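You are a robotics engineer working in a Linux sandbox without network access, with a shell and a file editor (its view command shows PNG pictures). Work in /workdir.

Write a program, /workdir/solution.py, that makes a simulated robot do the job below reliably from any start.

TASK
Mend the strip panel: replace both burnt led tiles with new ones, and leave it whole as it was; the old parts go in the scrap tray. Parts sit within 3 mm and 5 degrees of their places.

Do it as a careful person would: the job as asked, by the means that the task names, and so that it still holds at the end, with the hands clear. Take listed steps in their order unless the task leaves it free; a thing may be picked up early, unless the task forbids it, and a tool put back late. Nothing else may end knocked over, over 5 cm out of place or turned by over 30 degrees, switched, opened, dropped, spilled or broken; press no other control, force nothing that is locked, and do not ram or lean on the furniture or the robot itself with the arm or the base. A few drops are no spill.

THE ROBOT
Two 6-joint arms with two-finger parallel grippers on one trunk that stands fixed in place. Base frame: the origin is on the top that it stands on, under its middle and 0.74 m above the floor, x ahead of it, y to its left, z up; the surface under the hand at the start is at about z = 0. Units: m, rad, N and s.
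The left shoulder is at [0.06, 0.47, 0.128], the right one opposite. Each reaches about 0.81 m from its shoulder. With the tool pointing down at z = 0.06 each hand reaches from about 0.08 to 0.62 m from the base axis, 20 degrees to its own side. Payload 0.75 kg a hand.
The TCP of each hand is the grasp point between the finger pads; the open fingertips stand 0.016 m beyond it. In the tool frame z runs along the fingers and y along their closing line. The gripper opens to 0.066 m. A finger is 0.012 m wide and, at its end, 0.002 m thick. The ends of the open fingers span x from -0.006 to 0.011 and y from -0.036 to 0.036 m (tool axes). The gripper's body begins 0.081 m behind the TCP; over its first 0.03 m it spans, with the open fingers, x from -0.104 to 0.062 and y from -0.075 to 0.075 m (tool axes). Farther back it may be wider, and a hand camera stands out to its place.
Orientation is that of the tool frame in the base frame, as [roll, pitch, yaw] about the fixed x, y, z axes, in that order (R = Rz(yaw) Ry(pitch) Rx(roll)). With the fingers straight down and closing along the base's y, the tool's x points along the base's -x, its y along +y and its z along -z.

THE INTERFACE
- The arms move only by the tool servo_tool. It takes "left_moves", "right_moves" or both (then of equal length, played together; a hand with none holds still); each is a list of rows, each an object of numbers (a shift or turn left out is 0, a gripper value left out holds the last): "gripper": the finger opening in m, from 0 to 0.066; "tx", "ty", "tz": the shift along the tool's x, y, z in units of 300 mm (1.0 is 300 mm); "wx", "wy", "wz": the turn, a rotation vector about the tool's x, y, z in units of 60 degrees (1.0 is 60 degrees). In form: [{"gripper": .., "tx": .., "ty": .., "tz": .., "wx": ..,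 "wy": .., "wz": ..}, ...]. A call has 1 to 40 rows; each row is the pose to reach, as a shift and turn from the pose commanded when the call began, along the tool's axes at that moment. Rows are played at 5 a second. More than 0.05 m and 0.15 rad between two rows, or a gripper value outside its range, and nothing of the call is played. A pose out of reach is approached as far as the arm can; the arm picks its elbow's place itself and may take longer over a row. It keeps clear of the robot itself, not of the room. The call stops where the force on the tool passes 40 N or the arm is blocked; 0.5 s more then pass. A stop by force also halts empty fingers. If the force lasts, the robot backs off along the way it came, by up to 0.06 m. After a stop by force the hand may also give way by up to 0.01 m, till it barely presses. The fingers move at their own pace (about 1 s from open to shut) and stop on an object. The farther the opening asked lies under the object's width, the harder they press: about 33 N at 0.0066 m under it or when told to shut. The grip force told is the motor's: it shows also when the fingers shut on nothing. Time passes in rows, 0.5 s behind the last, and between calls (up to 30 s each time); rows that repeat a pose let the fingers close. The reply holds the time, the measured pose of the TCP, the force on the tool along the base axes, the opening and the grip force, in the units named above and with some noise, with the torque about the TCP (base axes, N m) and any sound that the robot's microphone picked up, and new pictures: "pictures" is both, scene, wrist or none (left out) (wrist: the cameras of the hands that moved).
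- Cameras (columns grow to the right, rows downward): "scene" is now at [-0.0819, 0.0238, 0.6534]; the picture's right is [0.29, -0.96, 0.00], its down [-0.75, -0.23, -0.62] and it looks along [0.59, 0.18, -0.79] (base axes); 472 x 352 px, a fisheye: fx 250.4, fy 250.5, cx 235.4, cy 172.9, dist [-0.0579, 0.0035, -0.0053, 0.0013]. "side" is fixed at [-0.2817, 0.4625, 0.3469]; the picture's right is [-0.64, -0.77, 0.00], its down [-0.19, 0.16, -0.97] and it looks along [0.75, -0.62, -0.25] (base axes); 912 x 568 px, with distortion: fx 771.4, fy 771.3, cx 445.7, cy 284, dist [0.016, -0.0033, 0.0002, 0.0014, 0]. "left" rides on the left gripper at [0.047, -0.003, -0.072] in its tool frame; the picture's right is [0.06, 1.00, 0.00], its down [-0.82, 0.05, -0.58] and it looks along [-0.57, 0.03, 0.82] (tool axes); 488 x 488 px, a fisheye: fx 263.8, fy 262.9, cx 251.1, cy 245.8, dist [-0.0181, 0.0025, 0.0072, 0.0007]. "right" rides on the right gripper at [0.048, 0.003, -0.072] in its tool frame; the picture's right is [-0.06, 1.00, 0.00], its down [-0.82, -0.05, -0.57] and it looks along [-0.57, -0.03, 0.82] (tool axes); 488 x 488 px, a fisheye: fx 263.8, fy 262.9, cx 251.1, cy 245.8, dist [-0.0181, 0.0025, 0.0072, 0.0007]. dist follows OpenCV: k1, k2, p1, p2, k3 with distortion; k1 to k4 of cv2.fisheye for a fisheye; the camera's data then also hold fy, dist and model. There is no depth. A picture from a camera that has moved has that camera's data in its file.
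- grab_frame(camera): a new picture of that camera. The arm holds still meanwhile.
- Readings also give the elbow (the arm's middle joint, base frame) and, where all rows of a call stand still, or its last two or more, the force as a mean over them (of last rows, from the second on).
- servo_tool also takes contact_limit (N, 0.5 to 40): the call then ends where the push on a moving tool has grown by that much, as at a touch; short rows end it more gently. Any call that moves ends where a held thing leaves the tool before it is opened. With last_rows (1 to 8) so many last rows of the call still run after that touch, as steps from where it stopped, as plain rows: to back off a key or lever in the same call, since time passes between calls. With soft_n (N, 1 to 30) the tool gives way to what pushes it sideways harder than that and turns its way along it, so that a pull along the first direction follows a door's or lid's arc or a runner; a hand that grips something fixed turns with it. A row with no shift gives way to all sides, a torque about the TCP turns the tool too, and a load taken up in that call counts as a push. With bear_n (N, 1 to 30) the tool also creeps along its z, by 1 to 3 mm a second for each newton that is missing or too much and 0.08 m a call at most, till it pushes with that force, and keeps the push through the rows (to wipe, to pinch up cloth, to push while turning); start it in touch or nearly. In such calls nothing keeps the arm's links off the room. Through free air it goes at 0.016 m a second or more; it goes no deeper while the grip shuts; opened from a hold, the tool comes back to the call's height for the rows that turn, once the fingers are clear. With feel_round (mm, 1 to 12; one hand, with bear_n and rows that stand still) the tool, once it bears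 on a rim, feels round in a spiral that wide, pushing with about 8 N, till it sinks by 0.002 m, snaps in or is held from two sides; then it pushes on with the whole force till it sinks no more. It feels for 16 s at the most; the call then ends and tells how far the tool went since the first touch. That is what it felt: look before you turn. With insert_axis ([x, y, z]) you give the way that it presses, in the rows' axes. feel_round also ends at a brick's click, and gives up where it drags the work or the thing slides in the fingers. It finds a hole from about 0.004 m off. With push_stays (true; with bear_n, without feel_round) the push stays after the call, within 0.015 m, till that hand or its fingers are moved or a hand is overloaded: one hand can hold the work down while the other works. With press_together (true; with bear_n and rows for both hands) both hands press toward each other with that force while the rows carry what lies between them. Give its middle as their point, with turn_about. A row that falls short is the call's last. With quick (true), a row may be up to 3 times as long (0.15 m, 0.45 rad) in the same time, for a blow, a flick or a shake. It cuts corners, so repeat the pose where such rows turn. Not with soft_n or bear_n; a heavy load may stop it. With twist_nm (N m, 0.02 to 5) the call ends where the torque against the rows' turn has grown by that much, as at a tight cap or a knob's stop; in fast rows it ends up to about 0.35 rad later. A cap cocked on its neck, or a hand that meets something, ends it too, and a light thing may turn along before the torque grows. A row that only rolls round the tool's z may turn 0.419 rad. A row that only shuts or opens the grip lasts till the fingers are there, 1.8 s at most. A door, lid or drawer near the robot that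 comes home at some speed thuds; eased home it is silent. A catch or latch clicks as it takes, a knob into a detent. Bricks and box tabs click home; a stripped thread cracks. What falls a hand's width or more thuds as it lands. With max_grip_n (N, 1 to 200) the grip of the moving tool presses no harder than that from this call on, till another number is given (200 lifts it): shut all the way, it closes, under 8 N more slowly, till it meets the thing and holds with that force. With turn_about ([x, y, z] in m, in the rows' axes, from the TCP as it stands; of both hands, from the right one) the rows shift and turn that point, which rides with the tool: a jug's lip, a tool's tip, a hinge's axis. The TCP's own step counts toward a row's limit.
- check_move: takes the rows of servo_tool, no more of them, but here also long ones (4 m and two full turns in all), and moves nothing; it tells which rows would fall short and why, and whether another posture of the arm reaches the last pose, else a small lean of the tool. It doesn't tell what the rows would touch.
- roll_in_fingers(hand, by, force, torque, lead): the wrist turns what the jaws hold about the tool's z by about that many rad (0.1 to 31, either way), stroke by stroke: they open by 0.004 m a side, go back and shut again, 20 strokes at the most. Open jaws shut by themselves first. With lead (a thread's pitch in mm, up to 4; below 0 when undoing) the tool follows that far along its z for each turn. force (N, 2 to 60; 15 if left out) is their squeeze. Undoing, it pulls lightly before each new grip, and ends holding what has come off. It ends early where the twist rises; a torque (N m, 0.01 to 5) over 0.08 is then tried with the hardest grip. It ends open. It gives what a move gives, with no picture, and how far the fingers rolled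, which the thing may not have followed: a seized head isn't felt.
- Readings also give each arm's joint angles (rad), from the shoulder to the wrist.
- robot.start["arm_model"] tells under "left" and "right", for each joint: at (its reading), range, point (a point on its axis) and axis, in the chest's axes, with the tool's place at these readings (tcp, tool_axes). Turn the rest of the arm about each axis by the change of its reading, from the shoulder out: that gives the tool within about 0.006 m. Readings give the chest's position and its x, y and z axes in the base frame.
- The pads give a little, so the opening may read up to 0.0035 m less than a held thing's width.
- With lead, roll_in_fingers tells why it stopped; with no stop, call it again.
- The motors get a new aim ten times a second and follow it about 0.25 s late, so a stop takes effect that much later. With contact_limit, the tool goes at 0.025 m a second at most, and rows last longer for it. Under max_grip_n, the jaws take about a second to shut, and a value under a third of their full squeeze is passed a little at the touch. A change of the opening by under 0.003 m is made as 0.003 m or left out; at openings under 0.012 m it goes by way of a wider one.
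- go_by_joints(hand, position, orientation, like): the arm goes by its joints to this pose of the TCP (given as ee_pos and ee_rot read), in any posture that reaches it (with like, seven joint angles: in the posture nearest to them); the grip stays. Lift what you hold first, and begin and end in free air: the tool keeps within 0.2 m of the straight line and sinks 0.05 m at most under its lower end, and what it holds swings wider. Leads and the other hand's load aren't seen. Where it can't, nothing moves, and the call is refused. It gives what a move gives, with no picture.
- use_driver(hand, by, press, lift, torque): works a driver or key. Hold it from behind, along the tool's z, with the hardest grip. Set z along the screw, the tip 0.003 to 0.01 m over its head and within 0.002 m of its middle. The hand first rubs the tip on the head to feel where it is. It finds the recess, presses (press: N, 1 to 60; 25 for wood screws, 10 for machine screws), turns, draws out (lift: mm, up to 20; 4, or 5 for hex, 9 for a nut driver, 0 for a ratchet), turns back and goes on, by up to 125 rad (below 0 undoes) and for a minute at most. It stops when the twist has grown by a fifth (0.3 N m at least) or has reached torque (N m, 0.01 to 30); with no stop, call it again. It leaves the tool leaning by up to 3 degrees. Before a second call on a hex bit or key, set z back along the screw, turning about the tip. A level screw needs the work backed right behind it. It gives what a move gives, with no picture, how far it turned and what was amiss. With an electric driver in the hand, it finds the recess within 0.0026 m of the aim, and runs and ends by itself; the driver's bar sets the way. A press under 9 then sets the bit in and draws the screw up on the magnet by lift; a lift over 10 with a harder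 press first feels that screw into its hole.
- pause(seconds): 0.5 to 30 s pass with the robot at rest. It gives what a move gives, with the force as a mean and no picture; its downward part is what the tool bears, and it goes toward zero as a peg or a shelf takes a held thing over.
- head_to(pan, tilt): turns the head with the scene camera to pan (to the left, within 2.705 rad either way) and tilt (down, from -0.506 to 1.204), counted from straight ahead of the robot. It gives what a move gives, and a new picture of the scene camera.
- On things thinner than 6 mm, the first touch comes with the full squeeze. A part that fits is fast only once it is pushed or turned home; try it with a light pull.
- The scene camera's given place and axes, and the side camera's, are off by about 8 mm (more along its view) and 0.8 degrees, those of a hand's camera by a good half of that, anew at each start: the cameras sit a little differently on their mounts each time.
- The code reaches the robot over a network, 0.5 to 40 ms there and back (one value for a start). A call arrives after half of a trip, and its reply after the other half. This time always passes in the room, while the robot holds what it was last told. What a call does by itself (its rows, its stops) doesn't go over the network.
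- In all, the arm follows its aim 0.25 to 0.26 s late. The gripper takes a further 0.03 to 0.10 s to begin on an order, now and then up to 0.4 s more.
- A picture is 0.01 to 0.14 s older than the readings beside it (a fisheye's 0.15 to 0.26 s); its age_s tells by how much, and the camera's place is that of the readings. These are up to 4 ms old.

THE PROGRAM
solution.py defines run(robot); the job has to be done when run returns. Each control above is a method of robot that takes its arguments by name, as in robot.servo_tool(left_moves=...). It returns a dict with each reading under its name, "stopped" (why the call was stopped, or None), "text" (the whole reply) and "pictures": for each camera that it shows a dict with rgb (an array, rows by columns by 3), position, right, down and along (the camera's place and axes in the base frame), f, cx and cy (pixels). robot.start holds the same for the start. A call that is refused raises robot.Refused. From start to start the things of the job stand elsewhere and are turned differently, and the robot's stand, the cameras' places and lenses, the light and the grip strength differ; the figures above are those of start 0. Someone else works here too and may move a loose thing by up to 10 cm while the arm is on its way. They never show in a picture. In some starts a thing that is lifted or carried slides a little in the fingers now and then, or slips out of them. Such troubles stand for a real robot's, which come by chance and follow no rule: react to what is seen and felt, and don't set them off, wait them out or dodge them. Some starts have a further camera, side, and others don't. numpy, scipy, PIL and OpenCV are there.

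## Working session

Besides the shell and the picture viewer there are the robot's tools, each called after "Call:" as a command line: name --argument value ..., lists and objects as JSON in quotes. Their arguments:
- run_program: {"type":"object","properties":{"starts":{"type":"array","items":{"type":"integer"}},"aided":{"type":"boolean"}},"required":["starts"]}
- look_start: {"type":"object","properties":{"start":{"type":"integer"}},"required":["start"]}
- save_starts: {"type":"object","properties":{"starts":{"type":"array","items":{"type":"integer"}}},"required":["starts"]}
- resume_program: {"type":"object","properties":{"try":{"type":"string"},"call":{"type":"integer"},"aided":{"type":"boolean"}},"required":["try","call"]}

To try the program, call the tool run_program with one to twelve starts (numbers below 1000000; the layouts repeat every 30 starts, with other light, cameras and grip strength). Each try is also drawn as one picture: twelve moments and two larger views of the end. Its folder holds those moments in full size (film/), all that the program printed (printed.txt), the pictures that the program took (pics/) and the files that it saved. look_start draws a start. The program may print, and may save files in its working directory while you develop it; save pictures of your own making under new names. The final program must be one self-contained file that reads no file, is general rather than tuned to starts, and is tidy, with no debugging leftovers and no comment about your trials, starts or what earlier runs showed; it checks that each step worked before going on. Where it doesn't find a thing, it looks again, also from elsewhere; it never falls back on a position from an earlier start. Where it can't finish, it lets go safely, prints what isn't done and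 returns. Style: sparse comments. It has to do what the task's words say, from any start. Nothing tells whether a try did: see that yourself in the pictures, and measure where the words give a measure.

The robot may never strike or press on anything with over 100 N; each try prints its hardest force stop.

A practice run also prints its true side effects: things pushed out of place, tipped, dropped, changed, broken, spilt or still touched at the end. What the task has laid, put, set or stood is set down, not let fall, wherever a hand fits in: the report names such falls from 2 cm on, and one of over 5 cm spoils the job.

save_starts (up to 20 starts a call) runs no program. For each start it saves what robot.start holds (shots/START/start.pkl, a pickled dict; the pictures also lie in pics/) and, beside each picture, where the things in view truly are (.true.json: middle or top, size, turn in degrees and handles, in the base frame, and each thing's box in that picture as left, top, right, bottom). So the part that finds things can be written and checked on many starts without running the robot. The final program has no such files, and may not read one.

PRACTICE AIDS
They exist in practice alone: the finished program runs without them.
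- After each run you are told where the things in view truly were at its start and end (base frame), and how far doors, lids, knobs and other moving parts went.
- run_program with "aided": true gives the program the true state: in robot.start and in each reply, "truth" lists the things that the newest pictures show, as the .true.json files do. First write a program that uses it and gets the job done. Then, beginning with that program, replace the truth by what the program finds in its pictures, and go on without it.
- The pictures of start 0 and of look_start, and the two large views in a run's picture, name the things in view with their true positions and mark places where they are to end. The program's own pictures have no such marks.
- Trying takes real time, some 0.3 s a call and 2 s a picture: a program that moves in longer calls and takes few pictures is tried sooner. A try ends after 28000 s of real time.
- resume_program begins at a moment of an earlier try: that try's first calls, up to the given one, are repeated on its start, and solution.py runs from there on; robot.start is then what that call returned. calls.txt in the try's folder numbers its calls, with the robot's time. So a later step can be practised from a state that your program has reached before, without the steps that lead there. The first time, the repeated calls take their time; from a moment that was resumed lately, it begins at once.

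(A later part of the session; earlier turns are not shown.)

```bash
cd /workdir; wc -l src/*.py; cat src/d_job.py
```

```text
   93 src/a_geom.py
  270 src/b_vision.py
  299 src/c_arm.py
  550 src/d_job.py
   97 src/z_debug.py
 1309 total

class Part:
    """A tile or a mask: its home on the panel, the seat it is to go to and the turns by which it may go in."""

    def __init__(self, size, home, fast, burnt=False):
        self.size, self.home, self.seat, self.fast, self.burnt = size, home, home, fast, burnt
        self.place, self.upturned = None, False
        self.turns = np.radians([0, 180, 90, -90] if size is TILE else [0])
        self.grasps = [down(0, 0, -7 * MM, yaw, lean) @ pose(p=(-3 * MM, 0, -10 * MM))
                       for yaw in np.radians([90, -90, 0, 180] if size is TILE else [90, -90])
                       for lean in np.radians([0, 8, -8, 16, -16, 24, -24])]

    def targets(self, G):
        """Its poses in the seat at which grasp G leaves the fingers at the seat's two free sides."""
        return [self.seat @ level(0, 0, 0, a) for a in self.turns if abs((turn(a * UP) @ G[:3, 1])[0]) > 0.9]


def back(T, distance):
    return T @ pose(p=(0, 0, -distance))


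def retry(step, *args):
    for left in (3, 2, 1, 0):
        try:
            return step(*args)
        except Setback as trouble:
            log("SETBACK", step.__name__, trouble)  #D
            if not left:
                raise


class Job:
    SPOTS = np.array([(x, y, 0) for x in np.arange(0.12, 0.48, 0.01) for y in np.arange(-0.36, 0.3, 0.01)])

    def __init__(self, robot):
        self.robot = robot
        self.hands = [Hand(robot, side) for side in ("right", "left")]
        self.panel = self.scene = self.part = None
        self.todo = [("replace the burnt tiles",)]
        self.filled, self.binned = np.ones(SLOTS, bool), []
        self.pans = itertools.cycle([0.0, -0.2, 0.2])
        self.pan = next(self.pans)

    def slot(self, k):
        return self.panel @ level(0, (k - 2.5) * 8 * PITCH, 0)

    def use(self, hand):
        for other in self.hands:
            if other is not hand:
                other.park()

    def survey(self):
        self.use(None)
        scene = Survey(View(self.robot.head_to(pan=self.pan, tilt=1.05)["pictures"]["scene"]), self.panel)
        if scene.panel is None or scene.tray is None:
            self.pan = next(self.pans)
            raise Setback("the panel or the scrap tray is not in sight")
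        self.scene, self.panel = scene, scene.panel

    def sight(self, hand, view=None, reach=1):
        """Places the hand by the panel's LEDs; gives how many of them show in each slot."""
        view = view or hand.look()
        pattern = np.tile(np.repeat(self.filled, 8), (8, 1))
        found = [(T, seen) for T, seen in find_grids(view, self.panel, pattern, reach, hand.screens(), 60 * bool(hand.fixes))
                 if not hand.fixes or abs(gap(T, self.panel)[2:] / [0.006, 0.05, 0.05, 0.05]).max() < 1]
        if not found:
            raise Setback("the panel's LEDs are not in sight")
        T, seen = max(found, key=lambda f: f[1].sum())
        log("sight", hand.side, gap(T, self.panel), seen.reshape(8, SLOTS, 8).sum((0, 2)))  #D
        view.T = self.panel @ inv(T) @ view.T
        hand.learn(view.T, seen.sum() > 100)
        return seen.reshape(8, SLOTS, 8).sum((0, 2))

    def overlook(self, hand, height):
        """A pose from which the hand's camera sees the whole panel."""
        end = np.sign(hand.chain.shoulder[1])
        poses = [self.panel @ down(0, end * 0.07, height, end * np.pi / 2, lean) for lean in np.radians([0, -8, -16])]
        return min(poses, key=lambda T: hand.strain(T, self.scene)[0])

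    def calibrate(self, hand):
        """Learns the hand's offsets; gives how burnt each slot looks."""
        self.use(hand)
        views = [View(self.robot.start["pictures"][hand.side]), hand.look()]
        hand.travel(self.overlook(hand, 0.12), grip=OPEN)
        view = hand.look()
        told = hand.mount  #D
        if not hand.fixes:
            hand.mount = find_mount([view] + views, hand.mount)
        log("mount", gap(hand.mount, told))  #D
        view.T = hand.tcp() @ hand.mount
        lit = [self.sight(hand, view, 10)]
        hand.move(self.overlook(hand, 0.06))
        view = hand.look()
        lit.append(self.sight(hand, view, 3))
        log("bias", np.round(np.degrees(hand.bias[:6]), 1), np.round(hand.bias[6:9] * 1e3))  #D
        return 64 - np.max(lit, 0) + [scorch(view, self.slot(k)) for k in range(SLOTS)]

    def ease(self, hand, part, G):
        """The (cost, target) of bringing the part to its seat with grasp G."""
        options = [(np.inf, None)]
        for T in part.targets(G):
            blind = part.size is MASK and (T @ G)[:3, 0] @ (self.panel - T)[:3, 3] > 0
            options.append((hand.strain(T @ G, self.scene)[0] + 2 * blind, T))
        return min(options, key=lambda option: option[0])

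    def plan(self, part, place):
        """The easiest (cost, hand, grasp) for the part at place, and whether it serves for the seat too."""
        on_table = place[2, 3] < 2 * LOOSE_Z
        room = self.scene.room((place, part.size + 30 * MM)) if on_table else None
        alone = through = (np.inf, None, None)
        for hand in self.hands:
            for G in part.grasps:
                if on_table or abs((place @ G)[:3, 1] @ self.panel[:3, 0]) > 0.7:
                    cost = hand.strain(place @ G, self.scene, room)[0]
                    alone = min(alone, (cost, hand, G), key=lambda option: option[0])
                    through = min(through, (cost + self.ease(hand, part, G)[0], hand, G), key=lambda option: option[0])
        log("plan", through[0], alone[0], through[1] and through[1].side, alone[1] and alone[1].side)  #D
        return (*through, True) if through[0] < alone[0] + 8 else (alone[0] + 8, *alone[1:], False)

    def clasp(self, hand, G, size, place):
        """Closes the fingers on the part at place; where they meet something, it tries with less opening."""
        goal = place @ G
        for narrow in (False, True):
            hand.hover(goal, 22 * MM, size[0] + (8 if narrow else 20) * MM)
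            if narrow:
                hand.sink(goal, 16 * MM, MM)
            if hand.sink(goal, 1.2 * MM, 1.5 * MM) or gap(hand.tcp(), goal)[2] < 6 * MM:
                return hand.seize(size, place)
            log("  in the way", gap(hand.tcp(), goal))  #D
            hand.nudge(0.03 * UP, 0.008)
        raise Setback("something is in the fingers' way")

    def unplug(self, part):
        """Pulls a part straight up off the panel."""
        _, hand, G, direct = self.plan(part, part.home)
        if hand is None:
            raise Setback("the part is out of reach")
        self.use(hand)
        hand.travel(raised(part.home @ G, 0.06), grip=OPEN)
        self.sight(hand)
        hand.hover(part.home @ G, 32 * MM)
        self.sight(hand)
        before = hand.undone
        self.clasp(hand, G, part.size, part.home)
        seated = hand.tcp()
        for _ in range(16):
            log("  pull", gap(hand.tcp(), seated), hand.force)  #D
            part.fast &= hand.undone == before
            if not part.fast or gap(hand.tcp(), seated)[2] > 4 * MM:
                break
            hand.nudge(4 * MM * UP, 0.004)
        else:
            hand.release()
            raise Setback("the part does not come off")
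        try:
            hand.draw(seated, 11 * MM)
        finally:
            part.fast &= hand.undone == before and hand.held is None
            self.note(part.home, part.size, part.fast)
        return hand, direct

    def note(self, seat, size, filled):
        if size is TILE:
            self.filled[np.argmin([apart(self.slot(k), seat) for k in range(SLOTS)])] = filled

    def spy(self, hand, part, guess):
        """Where the loose part near guess lies, as the hand's camera sees it."""
        view = hand.look()
        if part.size is MASK:
            top = TopView(view, level(*guess[:2, 3], LOOSE_Z, heading(guess)), (0.09, 0.12), MM)
            score, T = top.boxes(top.dark, top.patch(self.panel, PANEL), MASK, 0.6)[0]
            log("spy mask", score, gap(T, guess))  #D
            return T if score > 0.65 else None
        for find in (self.by_leds, self.by_plug):
            found = [T for T in find(view, part, guess) if all(apart(self.scene.tray @ X, T) > 0.02 for X in self.binned)]
            if found:
                part.upturned = find == self.by_plug
                return min(found, key=lambda T: apart(T, guess))
        return None

    def by_leds(self, view, part, guess):
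        built_in = [(self.slot(k), TILE - 4 * MM) for k in np.flatnonzero(self.filled)]
        for screens, lowest in ((built_in, 0), ([], PANEL_Z + 10 * MM)):
            for T, seen in find_grids(view, guess, np.ones((8, 8), bool), 8, screens):
                red = scorch(view, T)
                alike = seen.sum() >= 44 and 4 < red < 16 if part.burnt else seen.sum() >= 56 and red < 4
                if screens or T[2, 3] > lowest: log("spy tile", seen.sum(), red, gap(T, guess))  #D
                if alike and lowest < T[2, 3] < PANEL_Z + 0.03:
                    yield level(*T[:3, 3], heading(T))

    def by_plug(self, view, part, guess):
        top = TopView(view, guess, (0.09, 0.09), MM)
        score, T = top.boxes(top.thing & ~top.dark, ~top.thing, PLUG, np.pi / 2, around=5 * MM)[0]
        log("spy plug", score, gap(T, guess))  #D
        if score > 0.76:
            yield raised(self.landing(*T[:2, 3], heading(guess) + wrap(heading(T) - heading(guess), np.pi / 2)), -2 * MM)

    def guesses(self, part):
        """Where the head sees something like the part."""
        yaw = heading(self.panel)
        for _ in range(2):
            retry(self.survey)
            found = self.scene.loose(part.size)
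            log("loose", *[np.r_[s, T[:2, 3]] for s, T in found])  #D
            found = [(s < 0.8 * found[0][0], level(*T[:3, 3], yaw + wrap(heading(T) - yaw, np.pi))) for s, T in found]
            for _, T in sorted(found, key=lambda f: (f[0], self.plan(part, f[1])[0] + 5 * apart(f[1], part.seat))):
                yield T
            self.pan = next(self.pans)

    def sweep(self, part, near):
        """Places all over the table."""
        log("SWEEP")  #D
        spots = [self.landing(x, y, heading(self.panel)) for x in np.arange(0.16, 0.5, 0.07) for y in np.arange(-0.42, 0.4, 0.07)]
        return (T for T in sorted(spots, key=lambda T: apart(T, near)) if self.plan(part, T)[0] < 20)

    def landing(self, x, y, yaw):
        """About where a part would lie that fell at x, y."""
        across, along = apply(inv(self.panel), [x, y, 0])[:2] / (8 * PITCH)
        if abs(across) > 0.7 or abs(along) >= SLOTS / 2:
            return level(x, y, LOOSE_Z, yaw)
        return level(x, y, PANEL_Z + LOOSE_Z * self.filled[int(along + SLOTS / 2)], yaw)

    def close_in(self, part, place):
        """Brings a hand over the part, from the side that suits it once it is seen."""
        looked = None
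        for _ in range(5):
            _, hand, G, direct = self.plan(part, place)
            if hand is None:
                return None
            if looked and hand is looked[0] and np.linalg.norm(gap(place @ G, looked[1]) / np.repeat([0.03, 0.3], 3)) < 1:
                break
            self.use(hand)
            looked = hand, place @ G
            hand.travel(back(place @ G, 0.08), grip=OPEN)
            place = self.spy(hand, part, place)
            if place is None:
                return None
        part.place = place
        return hand, G, direct

    def search(self, part, places):
        return next(filter(None, (self.close_in(part, place) for place in places)), None)

    def pick(self, part):
        """Finds a loose part and lifts it; gives None for a burnt one that is in the tray already."""
        last, part.place = part.place, None
        choice = last is not None and self.close_in(part, last) or self.search(part, self.guesses(part))
        if not choice and part.size is MASK and last is not None and apart(last, part.home) < 0.08:
            return self.unplug(part)
        choice = choice or self.search(part, self.sweep(part, self.panel if last is None else last))
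        if not choice:
            raise Lost("a part is nowhere in sight")
        if part.burnt and self.bin(part.place):
            return None
        hand, G, direct = choice
        hand.move(back(part.place @ G, 0.045))
        part.place = self.spy(hand, part, part.place)
        if part.place is None:
            raise Setback("the part is gone")
        if part.upturned and part.seat is part.home:
            self.turn_over(part)
            raise Setback("the tile lay upside down")
        self.clasp(hand, G, part.size, part.place)
        if part.place[2, 3] > 2 * LOOSE_Z:
            hand.draw(hand.tcp(), 11 * MM)
        hand.nudge(0.04 * UP, 0.008)
        return hand, direct

    def turn_over(self, part):
        """Takes an upturned tile at a lean, in a clear place, and lets it tip over its edge at the opposite lean."""
        take, leave = (down(0, y, z - LOOSE_Z, np.pi / 2, np.radians(lean)) @ pose(p=(-3 * MM, 0, -16 * MM))
                       for y, z, lean in ((5 * MM, 6 * MM, -57), (0, 31 * MM, 53)))

        def effort(hand, T, offsets=np.zeros((1, 3))):
            return sum(hand.strain(T @ G, self.scene, None, offsets) for G in (take, leave))

        tile = Part(TILE, part.home, fast=False)
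        tile.place = part.place
        tile.seat = self.clear_place(np.array([0.14, 0.27]), np.arange(16) * np.pi / 8,
                                     lambda T, room: np.min([effort(hand, T, self.SPOTS) for hand in self.hands], 0))
        self.handle(tile, lambda hand, tile: self.set_down(hand, tile, self.target(hand, tile)))
        part.place, hand = tile.seat, min(self.hands, key=lambda hand: effort(hand, tile.seat)[0])
        self.use(hand)
        above = tile.seat @ down(0, 0, 0.06, np.pi / 2)
        hand.travel(above, grip=OPEN)
        place = self.spy(hand, part, tile.seat)
        if place is None or not part.upturned or apart(place, tile.seat) > 0.02:
            return
        try:
            hand.move(raised(place @ take, 0.06))
            self.clasp(hand, take, TILE, place)
            hand.nudge(0.06 * UP, 0.008)
            hand.move(raised(tile.seat @ leave, 0.04))
            hand.hover(tile.seat @ leave, 15 * MM)
            hand.sink(tile.seat @ leave, 0)
            log("LEAVE", gap(hand.tcp(), tile.seat @ leave), hand.force)  #D
            hand.release()
        finally:
            hand.move(raised(above, 0.02))

    def gauge(self, hand, view):
        """Measures how the part sits in the fingers; tells whether it could be made out."""
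        rows, plane = (24, level(0, 0, HOLES_Z)) if hand.size is MASK else (8, np.eye(4))
        prior = hand.tcp() @ hand.held @ plane
        for T, seen in find_grids(view, prior, np.ones((8, rows), bool), 3):
            log("gauge", seen.sum(), gap(T, prior), "".join(map(str, seen.sum(0))))  #D
            if seen.sum() > 4 * rows and abs(gap(T, prior)[2]) < 18 * MM:
                hand.held = inv(hand.tcp()) @ T @ inv(plane)
                hand.held[1, 3] = wrap(hand.held[1, 3], PITCH)  # The fingers centre it.
                return True
        return False

    def set_down(self, hand, part, place, leeway=0):
        hand.travel(raised(place @ inv(hand.held), 0.045))
        leeway += 0 if self.gauge(hand, hand.look()) else 8 * MM
        goal = place @ inv(hand.held)
        hand.hover(goal, 14 * MM + leeway)
        hand.sink(goal, 0)
        hand.sink(goal, -10 * MM)
        log("lower", gap(hand.tcp(), goal), hand.free, hand.force)  #D
        if gap(hand.tcp(), goal)[2] > 7 * MM + leeway:
            hand.nudge(0.03 * UP)
            raise Setback("something lies where the part is to go")
        part.place = hand.tcp() @ hand.held
        hand.release()

    def clear_place(self, size, yaws, effort):
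        """The clear place of this size on the table that costs the least effort."""
        room, best = self.scene.room(), (np.inf, None)
        grid = np.array([[*size * (i, j) / 6, 0] for i in range(-3, 4) for j in range(-3, 4)])
        for yaw in yaws:
            T = level(0, 0, LOOSE_Z, yaw)
            clear = self.scene.sample(room, self.SPOTS[:, None] + apply(T, grid)).min(1)
            cost = np.where(clear < 0.012, np.inf, effort(T, room) + (np.maximum(0.045 - clear, 0) / 0.008) ** 2)
            if cost.min() < best[0]:
                best = (cost.min(), pose(p=self.SPOTS[cost.argmin()]) @ T)
        if best[1] is None:
            raise Setback("there is no clear place on the table")
        log("spot", best[0], best[1][:3, 3], np.degrees(heading(best[1])))  #D
        return best[1]

    def put_aside(self, hand, part):
        """Sets the part on a clear place from where it is easily brought to its seat."""
        takers = sorted(((self.ease(h, part, G)[0], h, G) for h in self.hands for G in part.grasps), key=lambda t: t[0])[:8]

        def effort(T, room):
            cost = hand.strain(T @ inv(hand.held), self.scene, room, self.SPOTS)
            cost += np.min([c + h.strain(T @ G, self.scene, room, self.SPOTS) for c, h, G in takers], 0)
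            return cost + 8 * np.linalg.norm((self.SPOTS - hand.tcp()[:3, 3])[:, :2], axis=1)

        place = self.clear_place(part.size, heading(self.panel) + np.arange(8 if part.size is TILE else 1) * np.pi / 4, effort)
        self.scene.busy |= self.scene.patch(place, part.size)
        self.set_down(hand, part, place)

    def find_tray(self, hand, guess):
        top = TopView(hand.look(), level(*guess[:2, 3], TRAY_RIM, heading(self.panel)), (0.2, 0.2), 2 * MM)
        score, tray = top.boxes(top.red, top.black, TRAY, np.pi / 2)[0]
        log("tray", score, tray[:3, 3], np.degrees(heading(tray)))  #D
        if score < 0.2:
            raise Setback("the scrap tray is not in sight")
        return tray

    def in_tray(self, tray):
        """The next free place in the tray."""
        y = self.binned[-1][1, 3] if self.binned else -28 * MM
        y = np.clip(y - np.copysign(56 * MM, y), -38 * MM, 38 * MM)
        return raised(tray @ level(0, y, 0), LOOSE_Z + TRAY_FLOOR - tray[2, 3])

    def target(self, hand, part):
        cost, T = self.ease(hand, part, inv(hand.held))
        if cost > 40:
            raise Setback("the seat is out of reach with this grip")
        return T

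    def scrap(self, hand, part):
        """Lays the held tile in the scrap tray."""
        part.seat = self.in_tray(self.scene.tray)
        for _ in range(4):
            hand.travel(raised(self.target(hand, part) @ inv(hand.held), 0.08))
            self.scene.tray, last = self.find_tray(hand, self.scene.tray), part.seat
            part.seat = self.in_tray(self.scene.tray)
            if apart(part.seat, last) < 0.03:
                break
        self.set_down(hand, part, self.target(hand, part), 14 * MM * len(self.binned))
        hand.move(raised(hand.tcp(), 0.04))
        self.scene.tray = self.find_tray(hand, self.scene.tray)
        place = self.spy(hand, part, part.place)
        if place is None or not self.bin(place):
            raise Setback("the burnt tile is not in the tray")

    def bin(self, place):
        """Tells whether the tile at place is in the tray, and if so notes it."""
        X = inv(self.scene.tray) @ place
        inside = (abs(X[:2, 3]) < TRAY / 2 - 12 * MM).all()
        if inside:
            self.binned.append(X)
        return inside

    def line_up(self, hand, part, entry):
        """Measures the held part against the panel and brings it over its seat; gives its target."""
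        above = raised(self.target(hand, part) @ inv(hand.held), 0.05)
        aside = 0.07 * self.panel[:3, 0] if part.size is MASK else 0.045 * above[:3, 0] * [1, 1, 0]
        hand.travel(pose(p=-aside) @ above)
        view = hand.look()
        if not self.gauge(hand, view):
            raise Setback("the part in the fingers cannot be made out")
        self.sight(hand, view)
        target = self.target(hand, part)
        hand.move(raised(target @ inv(hand.held), 0.05))
        hand.hover(target @ inv(hand.held), entry + 14 * MM)
        if part.size is TILE:
            self.sight(hand)
        return target

    def lower_in(self, hand, goal, door, entry):
        """Lowers the held part by way of door to goal; gives the height at which it comes to rest."""
        hand.sink(door, entry + 3.5 * MM, 0.75 * MM)
        for _ in range(4):
            if hand.sink(door, entry - 2 * MM) and hand.sink(goal, 1.5 * MM):
                break
            log("  touch", gap(hand.tcp(), goal), hand.force)  #D
            if not 2.8 * MM < gap(hand.tcp(), goal)[2] < entry + 2 * MM or not hand.wiggle():
                break
        log("ENTRY", hand.size is TILE, gap(hand.tcp(), goal), hand.force)  #D
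        return gap(hand.tcp(), goal)[2]

    def fit(self, hand, part):
        """Brings the held part into its seat and presses it home."""
        entry = 18.5 * MM if part.size is MASK else 10.5 * MM
        along = self.panel[:3, 1]
        out = along @ (part.seat - self.panel)[:3, 3]
        play = 0.7 * MM * np.sign(out) * (abs(out) + part.size[1] / 2 > 22 * PITCH)
        doubts, stiff = 0, False
        for offset in np.array([0, 0, 0.5, -0.5]) * MM:
            target = self.line_up(hand, part, entry)
            goal = target @ inv(hand.held)
            door = pose(p=(play + offset) * along) @ goal
            height = self.lower_in(hand, goal, door, entry)
            inside = height < 2.8 * MM
            if height < 4.9 * MM and hand.press(goal, 40, 46 if inside and stiff else 6):
                break
            hand.draw(door, entry + MM)
            stiff |= inside
            doubts += 0 if inside else 1 if height < 4.9 * MM else 2 if height < 7.3 * MM else 0
            if part.size is TILE and doubts >= 2:
                part.turns = heading(inv(part.seat) @ target) + np.radians([90, -90])
                raise Setback("the plug is crosswise to its socket")
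        else:
            raise Setback("the part does not go in")
        part.fast = True
        hand.release()
        self.note(part.seat, part.size, True)

    def unseated(self):
        return sum(hand.undone for hand in self.hands)

    def tamp(self, near, allowed):
        """Presses the slots with shut fingers till no more than allowed parts have popped without a snap."""
        for k in sorted(range(SLOTS), key=lambda k: apart(self.slot(k), near)):
            if self.unseated() <= allowed:
                return
            goals = [self.slot(k) @ down(0, 0, 0, yaw, lean) @ pose(p=(-3 * MM, 0, -16 * MM))
                     for yaw in np.radians([90, -90]) for lean in np.radians([0, 8, -8, 16, -16])]
            hand, goal = min(itertools.product(self.hands, goals), key=lambda c: c[0].strain(c[1], self.scene)[0])
            self.use(hand)
            hand.travel(raised(goal, 0.05), grip=0)
            hand.hover(goal, 20 * MM)
            hand.sink(goal, -5 * MM)
            while hand.press(hand.tcp(), 33) and self.unseated() > allowed:
                pass
            log("TAMP", k, self.unseated(), gap(hand.tcp(), goal))  #D
            hand.draw(goal, 5 * MM)

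    def let_go(self, part):
        """Leaves both hands empty after a setback."""
        for hand in self.hands:
            if hand.held is not None:
                self.put_aside(hand, part)
            elif hand.lost is not None:
                part.place, hand.lost = self.landing(*hand.lost[:2, 3], heading(hand.lost)), None

    def handle(self, part, finish):
        """Takes the part and finishes with it, changing the grip or starting over as needed."""
        last = Setback("the part cannot be brought within reach")
        for _ in range(12):
            try:
                self.let_go(part)
                taken = self.unplug(part) if part.fast else self.pick(part)
                if taken is None:
                    return
                hand, direct = taken
                if direct or finish == self.put_aside:
                    return finish(hand, part)
            except Lost:
                raise
            except Setback as trouble:
                log("SETBACK", finish.__name__, trouble)  #D
                last = trouble
        raise last

    def mend(self):
        retry(self.survey)
        log("panel", self.panel[:3, 3], np.degrees(heading(self.panel)))  #D
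        marks = np.min([retry(self.calibrate, hand) for hand in self.hands[::-1]], 0)
        log("marks", np.round(marks))  #D
        burnt = sorted(np.argsort(marks)[-2:])
        self.todo = []
        for m in sorted({k // 3 for k in burnt}):
            mask = Part(MASK, self.slot(3 * m + 1), fast=True)
            self.todo.append((f"take off mask {m + 1}", mask, self.put_aside, None))
            for k in (k for k in burnt if k // 3 == m):
                old, new = Part(TILE, self.slot(k), fast=True, burnt=True), Part(TILE, self.slot(k), fast=False)
                old.seat = self.in_tray(self.scene.tray)
                self.todo.append((f"scrap tile {k + 1}", old, self.scrap, None))
                self.todo.append((f"fit a new tile {k + 1}", new, self.fit, 1))
            self.todo.append((f"put back mask {m + 1}", mask, self.fit, 0))
        while self.todo:
            name, self.part, finish, parts_off = self.todo[0]
            log("STEP", name)  #D
            self.handle(self.part, finish)
            self.todo.pop(0)
            if parts_off is not None:
                retry(self.tamp, self.part.seat, parts_off)
            if parts_off == 0:
                retry(self.survey)
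        if self.unseated() > 0:
            raise Setback("a part that came loose was not heard to snap in again")
        log("DONE")  #D

    def withdraw(self):
        """Sets down whatever is held and takes the hands away."""
        with contextlib.suppress(Setback):
            self.let_go(self.part)
        for hand in self.hands:
            with contextlib.suppress(Setback):
                if hand.held is not None:
                    hand.free = max(hand.force[2], 2)
                    hand.sink(raised(hand.tcp(), -0.2), 0)
                    hand.release()
                hand.park()


def run(robot):
    job = Job(robot)
    try:
        job.mend()
    except Setback as trouble:
        print(f"Stopped: {trouble}. Not done:", ", ".join(step[0] for step in job.todo) or "seat all parts")
        log("GAVE UP", trouble)  #D
        job.withdraw()
```

```bash
cd /workdir; cat src/a_geom.py src/c_arm.py src/z_debug.py; cat tmp/inject.json; cat build.sh
```

```text
"""Mends the strip panel: mask off, burnt tile into the scrap tray, new tile in, mask on."""
import contextlib
import itertools

import cv2
import numpy as np
from scipy.ndimage import distance_transform_edt, map_coordinates
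from scipy.optimize import least_squares
from scipy.signal import correlate2d
from scipy.spatial import cKDTree
from scipy.spatial.transform import Rotation

MM = 0.001
UP = np.array([0.0, 0.0, 1.0])

# A part's frame lies in the middle of its LED plane, x across the panel and y along it.
PITCH = 4.8 * MM
SLOTS = 6
PANEL_Z = 54 * MM
LOOSE_Z = 18 * MM
HOLES_Z = -1.4 * MM
TILE = np.array([38, 38]) * MM
MASK = np.array([45, 115]) * MM
PLUG = np.array([19, 26]) * MM
TRAY = np.array([110, 130]) * MM
PANEL = np.array([95, 283]) * MM
TRAY_RIM, TRAY_FLOOR = 26 * MM, 4 * MM

OPEN = 66 * MM
CARRY_Z = 0.105
STIFFNESS = np.array([250, 270, 170, 70, 70, 40])


class Setback(Exception):
    """A step went wrong and may be tried again."""


class Lost(Setback):
    """A part cannot be found anywhere."""


def pose(R=None, p=(0, 0, 0)):
    T = np.eye(4)
    if R is not None:
        T[:3, :3] = R
    T[:3, 3] = p
    return T


def turn(v):
    return Rotation.from_rotvec(v).as_matrix()


def inv(T):
    return pose(T[:3, :3].T, -T[:3, :3].T @ T[:3, 3])


def apply(T, P):
    return np.asarray(P) @ T[:3, :3].T + T[:3, 3]


def gap(A, B):
    """The shift and turn, along the outer axes, that take pose B to pose A."""
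    return np.r_[A[:3, 3] - B[:3, 3], Rotation.from_matrix(A[:3, :3] @ B[:3, :3].T).as_rotvec()]


def shift(T, e):
    return pose(turn(e[3:]) @ T[:3, :3], T[:3, 3] + e[:3])


def raised(T, h):
    return pose(T[:3, :3], T[:3, 3] + h * UP)


def level(x, y, z, yaw=0.0):
    return pose(turn(yaw * UP), (x, y, z))


def down(x, y, z, yaw, lean=0.0):
    return pose(turn(yaw * UP) @ np.diag([1.0, -1, -1]) @ turn([0, lean, 0]), (x, y, z))


def heading(T):
    return np.arctan2(T[1, 0], T[0, 0])


def wrap(angle, period=2 * np.pi):
    return (angle + period / 2) % period - period / 2


def apart(A, B):
    return np.linalg.norm(A[:2, 3] - B[:2, 3])


class Chain:
    """An arm's kinematics."""

    def __init__(self, model, chest):
        self.keep = [i for i, a in enumerate(model["axis"]) if np.linalg.norm(a) > 0.5]
        self.at = np.array(model["at"])[self.keep]
        self.points = np.array(model["point"])[self.keep] + chest
        self.axes = np.array(model["axis"])[self.keep]
        self.axes /= np.linalg.norm(self.axes, axis=1)[:, None]
        u, _, vt = np.linalg.svd(np.array(model["tool_axes"]).T)
        self.tool = pose(u @ vt, np.array(model["tcp"]) + chest)
        self.shoulder, elbow, wrist = self.points[[1, 2, 4]]
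        self.span = np.linalg.norm(elbow - self.shoulder) + np.linalg.norm(wrist - elbow)
        self.wrist = apply(inv(self.tool), wrist)

    def frames(self, q):
        """The tool's pose and its Jacobian."""
        T, axes, points = np.eye(4), [], []
        for R, a, p in zip(turn(self.axes * (q - self.at)[:, None]), self.axes, self.points):
            axes.append(T[:3, :3] @ a)
            points.append(apply(T, p))
            T = T @ pose(R, p - R @ p)
        T = T @ self.tool
        return T, np.r_[np.cross(axes, T[:3, 3] - points).T, np.transpose(axes)]

    def forward(self, q):
        return self.frames(q)[0]

    def coords(self, T):
        """Place, tilt and yaw of a pose; the yaw is unwound as the wrist's roll is."""
        axis = np.cross(-UP, T[:3, 2])
        tilt = axis / np.sinc(np.arccos(np.clip(-T[2, 2], -1, 1)) / np.pi)
        reach = apply(T, self.wrist) - self.shoulder
        bearing = np.arctan2(reach[1], reach[0])
        roll = wrap(heading(turn(-tilt) @ T[:3, :3]) - bearing - np.pi)
        return np.r_[T[:3, 3], tilt[:2], bearing + np.pi + roll], bearing, roll

    def solve(self, goal, q=None):
        if q is None:
            (_, bearing, roll), (_, bearing0, roll0) = self.coords(goal), self.coords(self.tool)
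            q = self.at + np.r_[(bearing - bearing0) * self.axes[0, 2], 0, 0, 0, 0, (roll - roll0) * np.sign(self.axes[5, 2])]
        for _ in range(40):
            T, J = self.frames(q)
            dq = np.linalg.solve(J.T @ J + 1e-4 * np.eye(6), J.T @ gap(goal, T))
            q = q + dq * min(1, 0.3 / (abs(dq).max() + 1e-12))
            if abs(dq).max() < 1e-6:
                break
        return q

    def line(self, A, B, step):
        a, b = self.coords(A)[0], self.coords(B)[0]
        n = int(max(np.linalg.norm((b - a)[:3]) / step, (np.linalg.norm((b - a)[3:5]) + abs(b - a)[5]) / 0.13)) + 1
        return [pose(turn(np.r_[c[3:5], 0]) @ down(0, 0, 0, c[5])[:3, :3], c[:3]) for c in np.linspace(a, b, n + 1)[1:]]


class Hand:
    """One arm. Goals are true poses; the offsets of its readings are learnt from sights of the panel."""

    BODY = np.array([[x, y, -0.085] for x in (-0.104, -0.02, 0.062) for y in (-0.075, 0, 0.075)])
    FINGERS = np.array([[0, s * y, z] for s in (1, -1) for y, z in ((0.03, 0.016), (0.042, -0.01))])

    def __init__(self, robot, side):
        self.robot, self.side = robot, side
        self.chain = Chain(robot.start["arm_model"][side], np.array(robot.start["chest position"]))
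        self.take(robot.start)
        self.aim = self.read
        self.mount = inv(self.read) @ View(robot.start["pictures"][side]).T
        self.bias, self.local, self.fixes = np.zeros(15), np.zeros(6), []
        self.size = self.held = self.lost = None
        self.parked, self.undone, self.free = False, 0, 0

    def take(self, reply):
        key = self.side + "_"
        self.heard = " ".join(line for line in reply.get("text", "").splitlines() if line.startswith("heard"))
        self.read = pose(Rotation.from_euler("xyz", reply[key + "ee_rot"]).as_matrix(), reply[key + "ee_pos"])
        self.q = self.chain.solve(self.read, np.array(reply[key + "joint angles"])[self.chain.keep])
        self.force = np.array(reply.get(key + "mean force", reply[key + "ft_force"]))
        self.width = reply[key + "width"]

    def model(self, q, bias):
        """The tool's pose, given offsets of the joints, of the arm's foot and of the tool."""
        return pose(p=bias[6:9]) @ self.chain.forward(q + bias[:6]) @ shift(np.eye(4), bias[9:])

    def tcp(self):
        return shift(self.model(self.q, self.bias), self.local)

    def reading_for(self, goal):
        goal = pose(p=-self.bias[6:9]) @ shift(goal, -self.local) @ inv(shift(np.eye(4), self.bias[9:]))
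        return self.chain.forward(self.chain.solve(goal) - self.bias[:6])

    def learn(self, camera, sure):
        """Takes in where the camera truly is just now."""
        tool = camera @ inv(self.mount)
        prior = np.r_[0.03, 0.015, 0.015, 0.06, 0.03, 0.04, 0.025, 0.025, 0.01, [0.002] * 3, [0.005] * 3]

        def misses(b):
            each = [gap(T, self.model(q, b)) / np.repeat([0.5 * MM, 0.003], 3) for q, T in self.fixes]
            return np.concatenate(each + [b / prior])

        if sure:
            self.fixes = [(q, T) for q, T in self.fixes if abs(q - self.q).max() > 0.05] + [(self.q, tool)]
            self.bias = least_squares(misses, self.bias, x_scale=prior, loss="soft_l1", max_nfev=15).x
        self.local = gap(tool, self.model(self.q, self.bias))

    def look(self):
        self.hear(self.robot.pause(seconds=0.5))
        view = View(self.robot.grab_frame(camera=self.side)["pictures"][self.side])
        view.T = self.tcp() @ self.mount
        return view

    def screens(self):
        """Rectangles that cover the fingers and the held part, as the camera sees them."""
        T, finger = self.tcp(), np.array([0.4, 0.4])
        screens = [(T @ pose(p=(-0.19, s * (0.2 + self.width / 2), 0.016)), finger) for s in (1, -1)]
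        if self.held is not None:
            screens += [(T @ self.held @ level(0, 0, z), self.size) for z in (0, -10 * MM)]
        return screens

    def strain(self, T, scene, room=None, offsets=np.zeros((1, 3))):
        """How awkward pose T is for this arm, at each of the offsets; infinite if out of reach."""
        P = T[:3, 3] + offsets
        reach = P + T[:3, :3] @ self.chain.wrist - self.chain.shoulder - self.bias[6:9]
        reach[:, 2] += max(0, CARRY_Z - T[2, 3])
        slack = self.chain.span - np.linalg.norm(reach, axis=1)
        roll = abs(wrap(self.chain.coords(T)[0][5] - np.arctan2(reach[:, 1], reach[:, 0]) - np.pi))
        cost = (np.maximum(0.1 - slack, 0) / 0.04) ** 2 + (np.maximum(roll - 2.2, 0) / 0.4) ** 2
        radius = np.hypot(*reach.T[:2])
        cost += (np.arccos(np.clip(-T[2, 2], -1, 1)) / 0.2) ** 2
        cost += (np.maximum(abs(reach[:, :2] @ T[:2, 2]) / radius - 0.42, 0) / 0.04) ** 2
        # Near its foot the arm folds its elbow back, out of sight.
        cost += (np.maximum(0.26 - radius, 0) / 0.025) ** 2
        body = P[:, None] + self.BODY @ T[:3, :3].T
        clear = scene.sample(scene.headroom, body) + 0.25 * body[..., 2]
        cost += (np.maximum(0.035 - clear.min(1), 0) / 0.012) ** 2
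        if room is not None:
            clear = scene.sample(room, P[:, None] + self.FINGERS @ T[:3, :3].T)
            cost += (np.maximum(0.014 - clear, 0) ** 2).sum(1) / 0.007 ** 2
        return np.where((slack < 0.015) | (radius < 0.18) | (roll > 2.8), np.inf, cost)

    def hear(self, reply):
        self.take(reply)
        self.undone += self.heard.count("pop") - self.heard.count("snap")
        notes(self, reply)  #D
        if self.size is not None and (self.width < self.size[0] - 6 * MM or "left the" in (reply["stopped"] or "")):
            self.lost, self.size, self.held = self.tcp() @ self.held, None, None
            raise Setback("the part slipped out of the fingers")

    def play(self, aims, grip=None):
        """Plays the poses as rows; tells whether all of them ran."""
        self.parked = False
        for first in range(0, len(aims), 40):
            rows = []
            for T in aims[first:first + 40]:
                e = gap(inv(self.aim) @ T, np.eye(4)) / np.repeat([0.3, np.pi / 3], 3)
                rows.append(dict(zip(("tx", "ty", "tz", "wx", "wy", "wz"), np.round(e, 7).tolist())))
                if grip is not None:
                    rows[-1]["gripper"] = float(grip)
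            try:
                reply = self.robot.servo_tool(**{self.side + "_moves": rows})
            except self.robot.Refused as refusal:
                raise Setback(f"a move was refused: {refusal}")
            self.take(reply)
            self.aim = self.read if reply["stopped"] else T
            self.hear(reply)
            if reply["stopped"]:
                return False
        return True

    def move(self, *goals, grip=None):
        aims, step = [self.aim], 0.045 if self.size is None else 0.03
        for goal in goals:
            aims += self.chain.line(aims[-1], self.reading_for(goal), step)
        if not self.play(aims[1:] + aims[-1:], grip):
            raise Setback("the arm was stopped on its way")

    def travel(self, goal, grip=None):
        """Goes up, along the lane in front of the trunk and the arm's foot, and down."""
        ends = [raised(T, max(0, CARRY_Z - T[2, 3])) for T in (self.tcp(), goal)]
        x, y = self.chain.shoulder[:2]
        inner = [max(0.2, x + np.sqrt(max(0.27 ** 2 - (T[1, 3] - y) ** 2, 0))) for T in ends]
        lane = [pose(T[:3, :3], (np.clip(T[0, 3], least, 0.33), *T[1:3, 3])) for T, least in zip(ends, inner)]
        e = gap(*ends)
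        near = np.linalg.norm(e[:2]) < 0.06 and np.linalg.norm(e[3:]) < 0.4
        self.move(ends[0], *([] if near else lane), ends[1], goal, grip=grip)

    def park(self):
        if not self.parked:
            self.travel(down(0.35, self.chain.shoulder[1], 0.28, np.pi))
            self.parked = True

    def nudge(self, e, step=0.01):
        aim = shift(self.aim, np.r_[e, np.zeros(6 - len(e))])
        return self.play(self.chain.line(self.aim, aim, step))

    def swing(self, x, y, yaw=0.0):
        """A small sideways step made by the wrist alone, which sticks less than the arm."""
        arm = -self.tcp()[:3, :3] @ self.chain.wrist
        tilt = np.array([-y, x, 0]) / arm[2]
        return np.r_[np.cross(tilt, arm), tilt[:2], yaw]

    def steer(self, e, coarse=False):
        """A sideways correction of the error e."""
        arm = -self.tcp()[:3, :3] @ self.chain.wrist
        if coarse and np.hypot(*(e[:3] - np.cross(e[3:], arm))[:2]) > 3 * MM:
            return 0.7 * e * [1, 1, 0, 1, 1, 1]
        miss = e[[0, 1, 5]]
        return self.swing(*np.where(abs(miss) > [0.4 * MM, 0.4 * MM, 0.005], 0.6 * miss, 0))

    def hover(self, goal, height, grip=None):
        """Comes down to height above goal, allowing for the sag, and notes the force in free air."""
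        aim = shift(self.aim, gap(raised(goal, height), self.tcp()))
        ran = self.play(self.chain.line(self.aim, aim, 0.008) + [aim], grip)
        miss = gap(raised(goal, height), self.tcp())
        if not ran or np.hypot(*miss[:2]) > 12 * MM or self.force[2] > 15:
            raise Setback("the hand does not get to its place")
        self.free = max(self.force[2], 2)

    def sink(self, goal, floor, slack=None):
        """Steps down to floor above goal, and waits there to be within slack; False at a touch."""
        waits = 0
        for _ in range(50):
            e = gap(goal, self.tcp())
            way = -e[2] - floor
            log("  dn", -e, self.force)  #D
            if self.force[2] > self.free + 4.5:
                return False
            step = self.steer(e, slack is not None)
            if way > 0:
                step[2] -= np.clip(0.4 * way, 1.5 * MM, 5 * MM)
            elif slack is None or np.hypot(*e[:2]) + 0.03 * abs(e[5]) < slack or waits == 8:
                return True
            else:
                waits += 1
            self.nudge(step)
        raise Setback("the hand does not get down")

    def wiggle(self):
        """Rubs the held part round on the edge that it has met; tells whether it slid off."""
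        rest, height = raised(self.aim, max(0, self.force[2] - self.free - 5.5) / 3 * MM), self.tcp()[2, 3]
        for radius in (3 * MM, 4.5 * MM):
            steps = [self.swing(radius * np.cos(a), radius * np.sin(a)) for a in np.arange(9) * np.pi / 4]
            self.play([shift(rest, step) for step in steps] + [rest] * 2)
            log("  wiggle", (self.tcp()[2, 3] - height) * 1e3, self.force)  #D
            if self.tcp()[2, 3] < height - 1.3 * MM:
                return True
        return False

    def flex(self, aim, torques):
        """The aim that adds these torques to the joints."""
        return self.chain.forward(self.chain.solve(aim, self.q) + torques / STIFFNESS)

    def draw(self, goal, height):
        """Rises out of a tight place. Only the shoulder turns back, so no joint's lag swings the part aside."""
        for _ in range(30):
            e = gap(goal, self.tcp())
            log("  up", -e, self.force)  #D
            if -e[2] > height or self.force[2] < -20:
                break
            lever = self.chain.frames(self.q)[1][2, 1]
            self.play([self.flex(shift(self.aim, self.steer(e)), np.eye(6)[1] * STIFFNESS * 3 * MM / lever)])
        self.nudge(0.025 * UP, 0.005)

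    def grip(self, width):
        for _ in range(4):
            before = self.width
            self.play([self.aim] * 3, grip=width)
            if abs(self.width - before) < 0.5 * MM or abs(self.width - width) < MM:
                break

    def seize(self, size, place):
        self.grip(0)
        log("seize", self.width)  #D
        if not -4.5 * MM < self.width - size[0] < 3 * MM:
            self.release()
            raise Setback("the fingers did not close on the part")
        self.size, self.held = size, inv(self.tcp()) @ place

    def release(self):
        for _ in range(8):
            if self.force[2] < 1.5:
                break
            self.nudge(MM * UP * np.clip(self.force[2] / 4, 1, 4))
        width = min(self.width + 18 * MM, OPEN)
        self.size = self.held = None
        self.grip(width)
        self.nudge(0.04 * UP, 0.008)

    def press(self, goal, most, first=6):
        """Pushes straight down, ever harder, but gently while short of goal; tells whether something snapped in."""
        rest, before = self.aim, self.undone
        for push in np.arange(first, 60, 4):
            ran = self.play([self.flex(rest, -push * self.chain.frames(self.q)[1][2])])
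            height = gap(self.tcp(), goal)[2]
            log("  press", push, height * 1e3, self.force)  #D
            if self.undone < before or not ran or self.force[2] > (most if height < 3.3 * MM else 21):
                break
        self.play(self.chain.line(self.aim, rest, 0.008) + [rest])
        return self.undone < before


def _f(x):
    if isinstance(x, np.ndarray) and x.shape == (6,) and x.dtype.kind == 'f' and abs(x[:3]).max() < 0.2 and np.any(x != np.round(x, 1)):
        return '[%.1f %.1f %.1f|%.1f %.1f %.1f]' % (*(x[:3] * 1e3), *np.degrees(x[3:]))
    if isinstance(x, np.ndarray):
        return str(np.round(x, 3).tolist()).replace(',', '')
    return '%.3f' % x if isinstance(x, float) else str(x)


_LOG = []
_REC = None


def log(*a):
    _LOG.append('%3d ' % (len(_REC.log) - 1) + ' '.join(_f(x) for x in a))


def notes(hand, reply):
    t = [l for l in reply['text'].split('\n') if not l.startswith(('left_', 'right_', 'chest', 'head', 'time_s', 'right joints', 'left joints', 'stops so far'))]
    if t:
        log('   >>', ' / '.join(t))


_INJ = []


def _inject(f, n, k):
    import sys
    if n == 'servo_tool' and _INJ:
        fr, names, hand, job = sys._getframe(), [], None, None
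        while fr:
            names.append(fr.f_code.co_name); o = fr.f_locals.get('self')
            if hand is None and isinstance(o, Hand): hand = o
            if isinstance(o, Job): job = o
            fr = fr.f_back
        step, where, frac = _INJ[0]
        if hand.held is not None and job.todo and job.todo[0][0].startswith(step) and all(w in names for w in where.split() if w[0] != "-") and not any(w[1:] in names for w in where.split() if w[0] == '-'):
            _INJ.pop(0); key = hand.side + '_moves'; rows = k[key]; i = int(frac * (len(rows) - 1))
            more = rows[i:i + 3] + [rows[-1]] * 3
            rows = rows[:i] + [dict(r, gripper=float(hand.size[0] + 0.008)) for r in more[:2]] + [dict(more[1], gripper=0.0)] * 3
            d = f(**{key: rows[:40]}); d['stopped'] = 'it slipped'
            log('INJECT', step, where, frac, np.array(d[hand.side + '_ee_pos']))
            return d
    return f(**k)


class Rec:
    def __init__(s, r):
        s._r = r; s.start = r.start; s.Refused = r.Refused; s.old = []
        if r.start['time_s'] > 0:
            import pickle
            name, n = open('/workdir/tmp/resume.txt').read().split()
            s.old = pickle.load(open('/workdir/runs/%s/log.pkl' % name, 'rb'))[:int(n) + 1]
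            s.start = s.old[0][2]
        s.log = [('start', {}, s.start)]

    def __getattr__(s, n):
        f = getattr(s._r, n)

        def g(**k):
            if len(s.log) < len(s.old):
                s.log.append(s.old[len(s.log)]); assert s.log[-1][0] == n, (len(s.log), n); return s.log[-1][2]
            import time; t = time.time(); d = _inject(f, n, k); d['real'] = time.time() - t; s.log.append((n, k, d)); return d
        return g


def _tag(start):
    import glob, pickle
    f = lambda s: np.r_[s['left_ee_pos'], s['right_ee_pos'], s['pictures']['left']['position'], s['pictures']['scene']['position']]
    for p in glob.glob('/workdir/shots/???/start.pkl'):
        if abs(f(start) - f(pickle.load(open(p, 'rb')))).max() < 0.0004:
            return p.split('/')[3]
    return ''


_run = run


def run(robot):
    global _REC
    import pickle, traceback, time
    _REC = Rec(robot)
    import os, json
    tag = _tag(robot.start)
    if os.path.exists('/workdir/tmp/inject.json'):
        _INJ.extend(json.load(open('/workdir/tmp/inject.json')).get(tag, []))
    print(tag, _INJ)
    t = time.time()
    try:
        _run(_REC)
    except Exception:
        _LOG.append(traceback.format_exc()); print('CRASH', traceback.format_exc()[-300:])
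    finally:
        open('log.txt', 'w').write('\n'.join(_LOG) + '\n')
        pickle.dump(_REC.log, open('log.pkl', 'wb'))
        print('DONE' if _LOG[-1].endswith('DONE') else 'UNFINISHED', [l.replace('SETBACK ', '')[:60] for l in _LOG if 'SETBACK' in l][:12], 'real %.0f s' % (time.time() - t))
{"120": [["take off mask 1", "set_down travel", 0.15], ["fit a new tile 5", "line_up travel", 0.5]],
 "121": [["take off mask 1", "set_down travel", 0.6], ["scrap tile 5", "scrap travel", 0.1]],
 "122": [["scrap tile 1", "scrap travel", 0.1], ["put back mask 2", "line_up travel", 0.4]],
 "123": [["scrap tile 1", "scrap travel", 0.5], ["put back mask 2", "line_up move -travel", 0.9]],
 "124": [["fit a new tile 1", "line_up travel", 0.9], ["scrap tile 5", "scrap travel", 0.9]],
 "125": [["fit a new tile 1", "line_up move -travel", 0.9], ["take off mask 2", "draw", 0.0]],
 "126": [["fit a new tile 1", "line_up hover", 0.8], ["scrap tile 5", "scrap travel", 0.6]],
 "127": [["scrap tile 1", "unplug draw", 0.0], ["put back mask 1", "line_up move -travel", 0.5]],
 "129": [["fit a new tile 1", "pick nudge -sink", 0.9], ["fit a new tile 5", "line_up move -travel", 0.3]],
 "131": [["put back mask 1", "line_up travel", 0.9], ["fit a new tile 5", "line_up travel", 0.7]]}
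#!/bin/bash
cd /workdir
if [ "$1" = final ]; then cat src/a_geom.py src/b_vision.py src/c_arm.py src/d_job.py | grep -v '#D$' > solution.py
else cat src/a_geom.py src/b_vision.py src/c_arm.py src/d_job.py src/z_debug.py > solution.py; fi
python3 -m py_compile solution.py && wc -l solution.py
```

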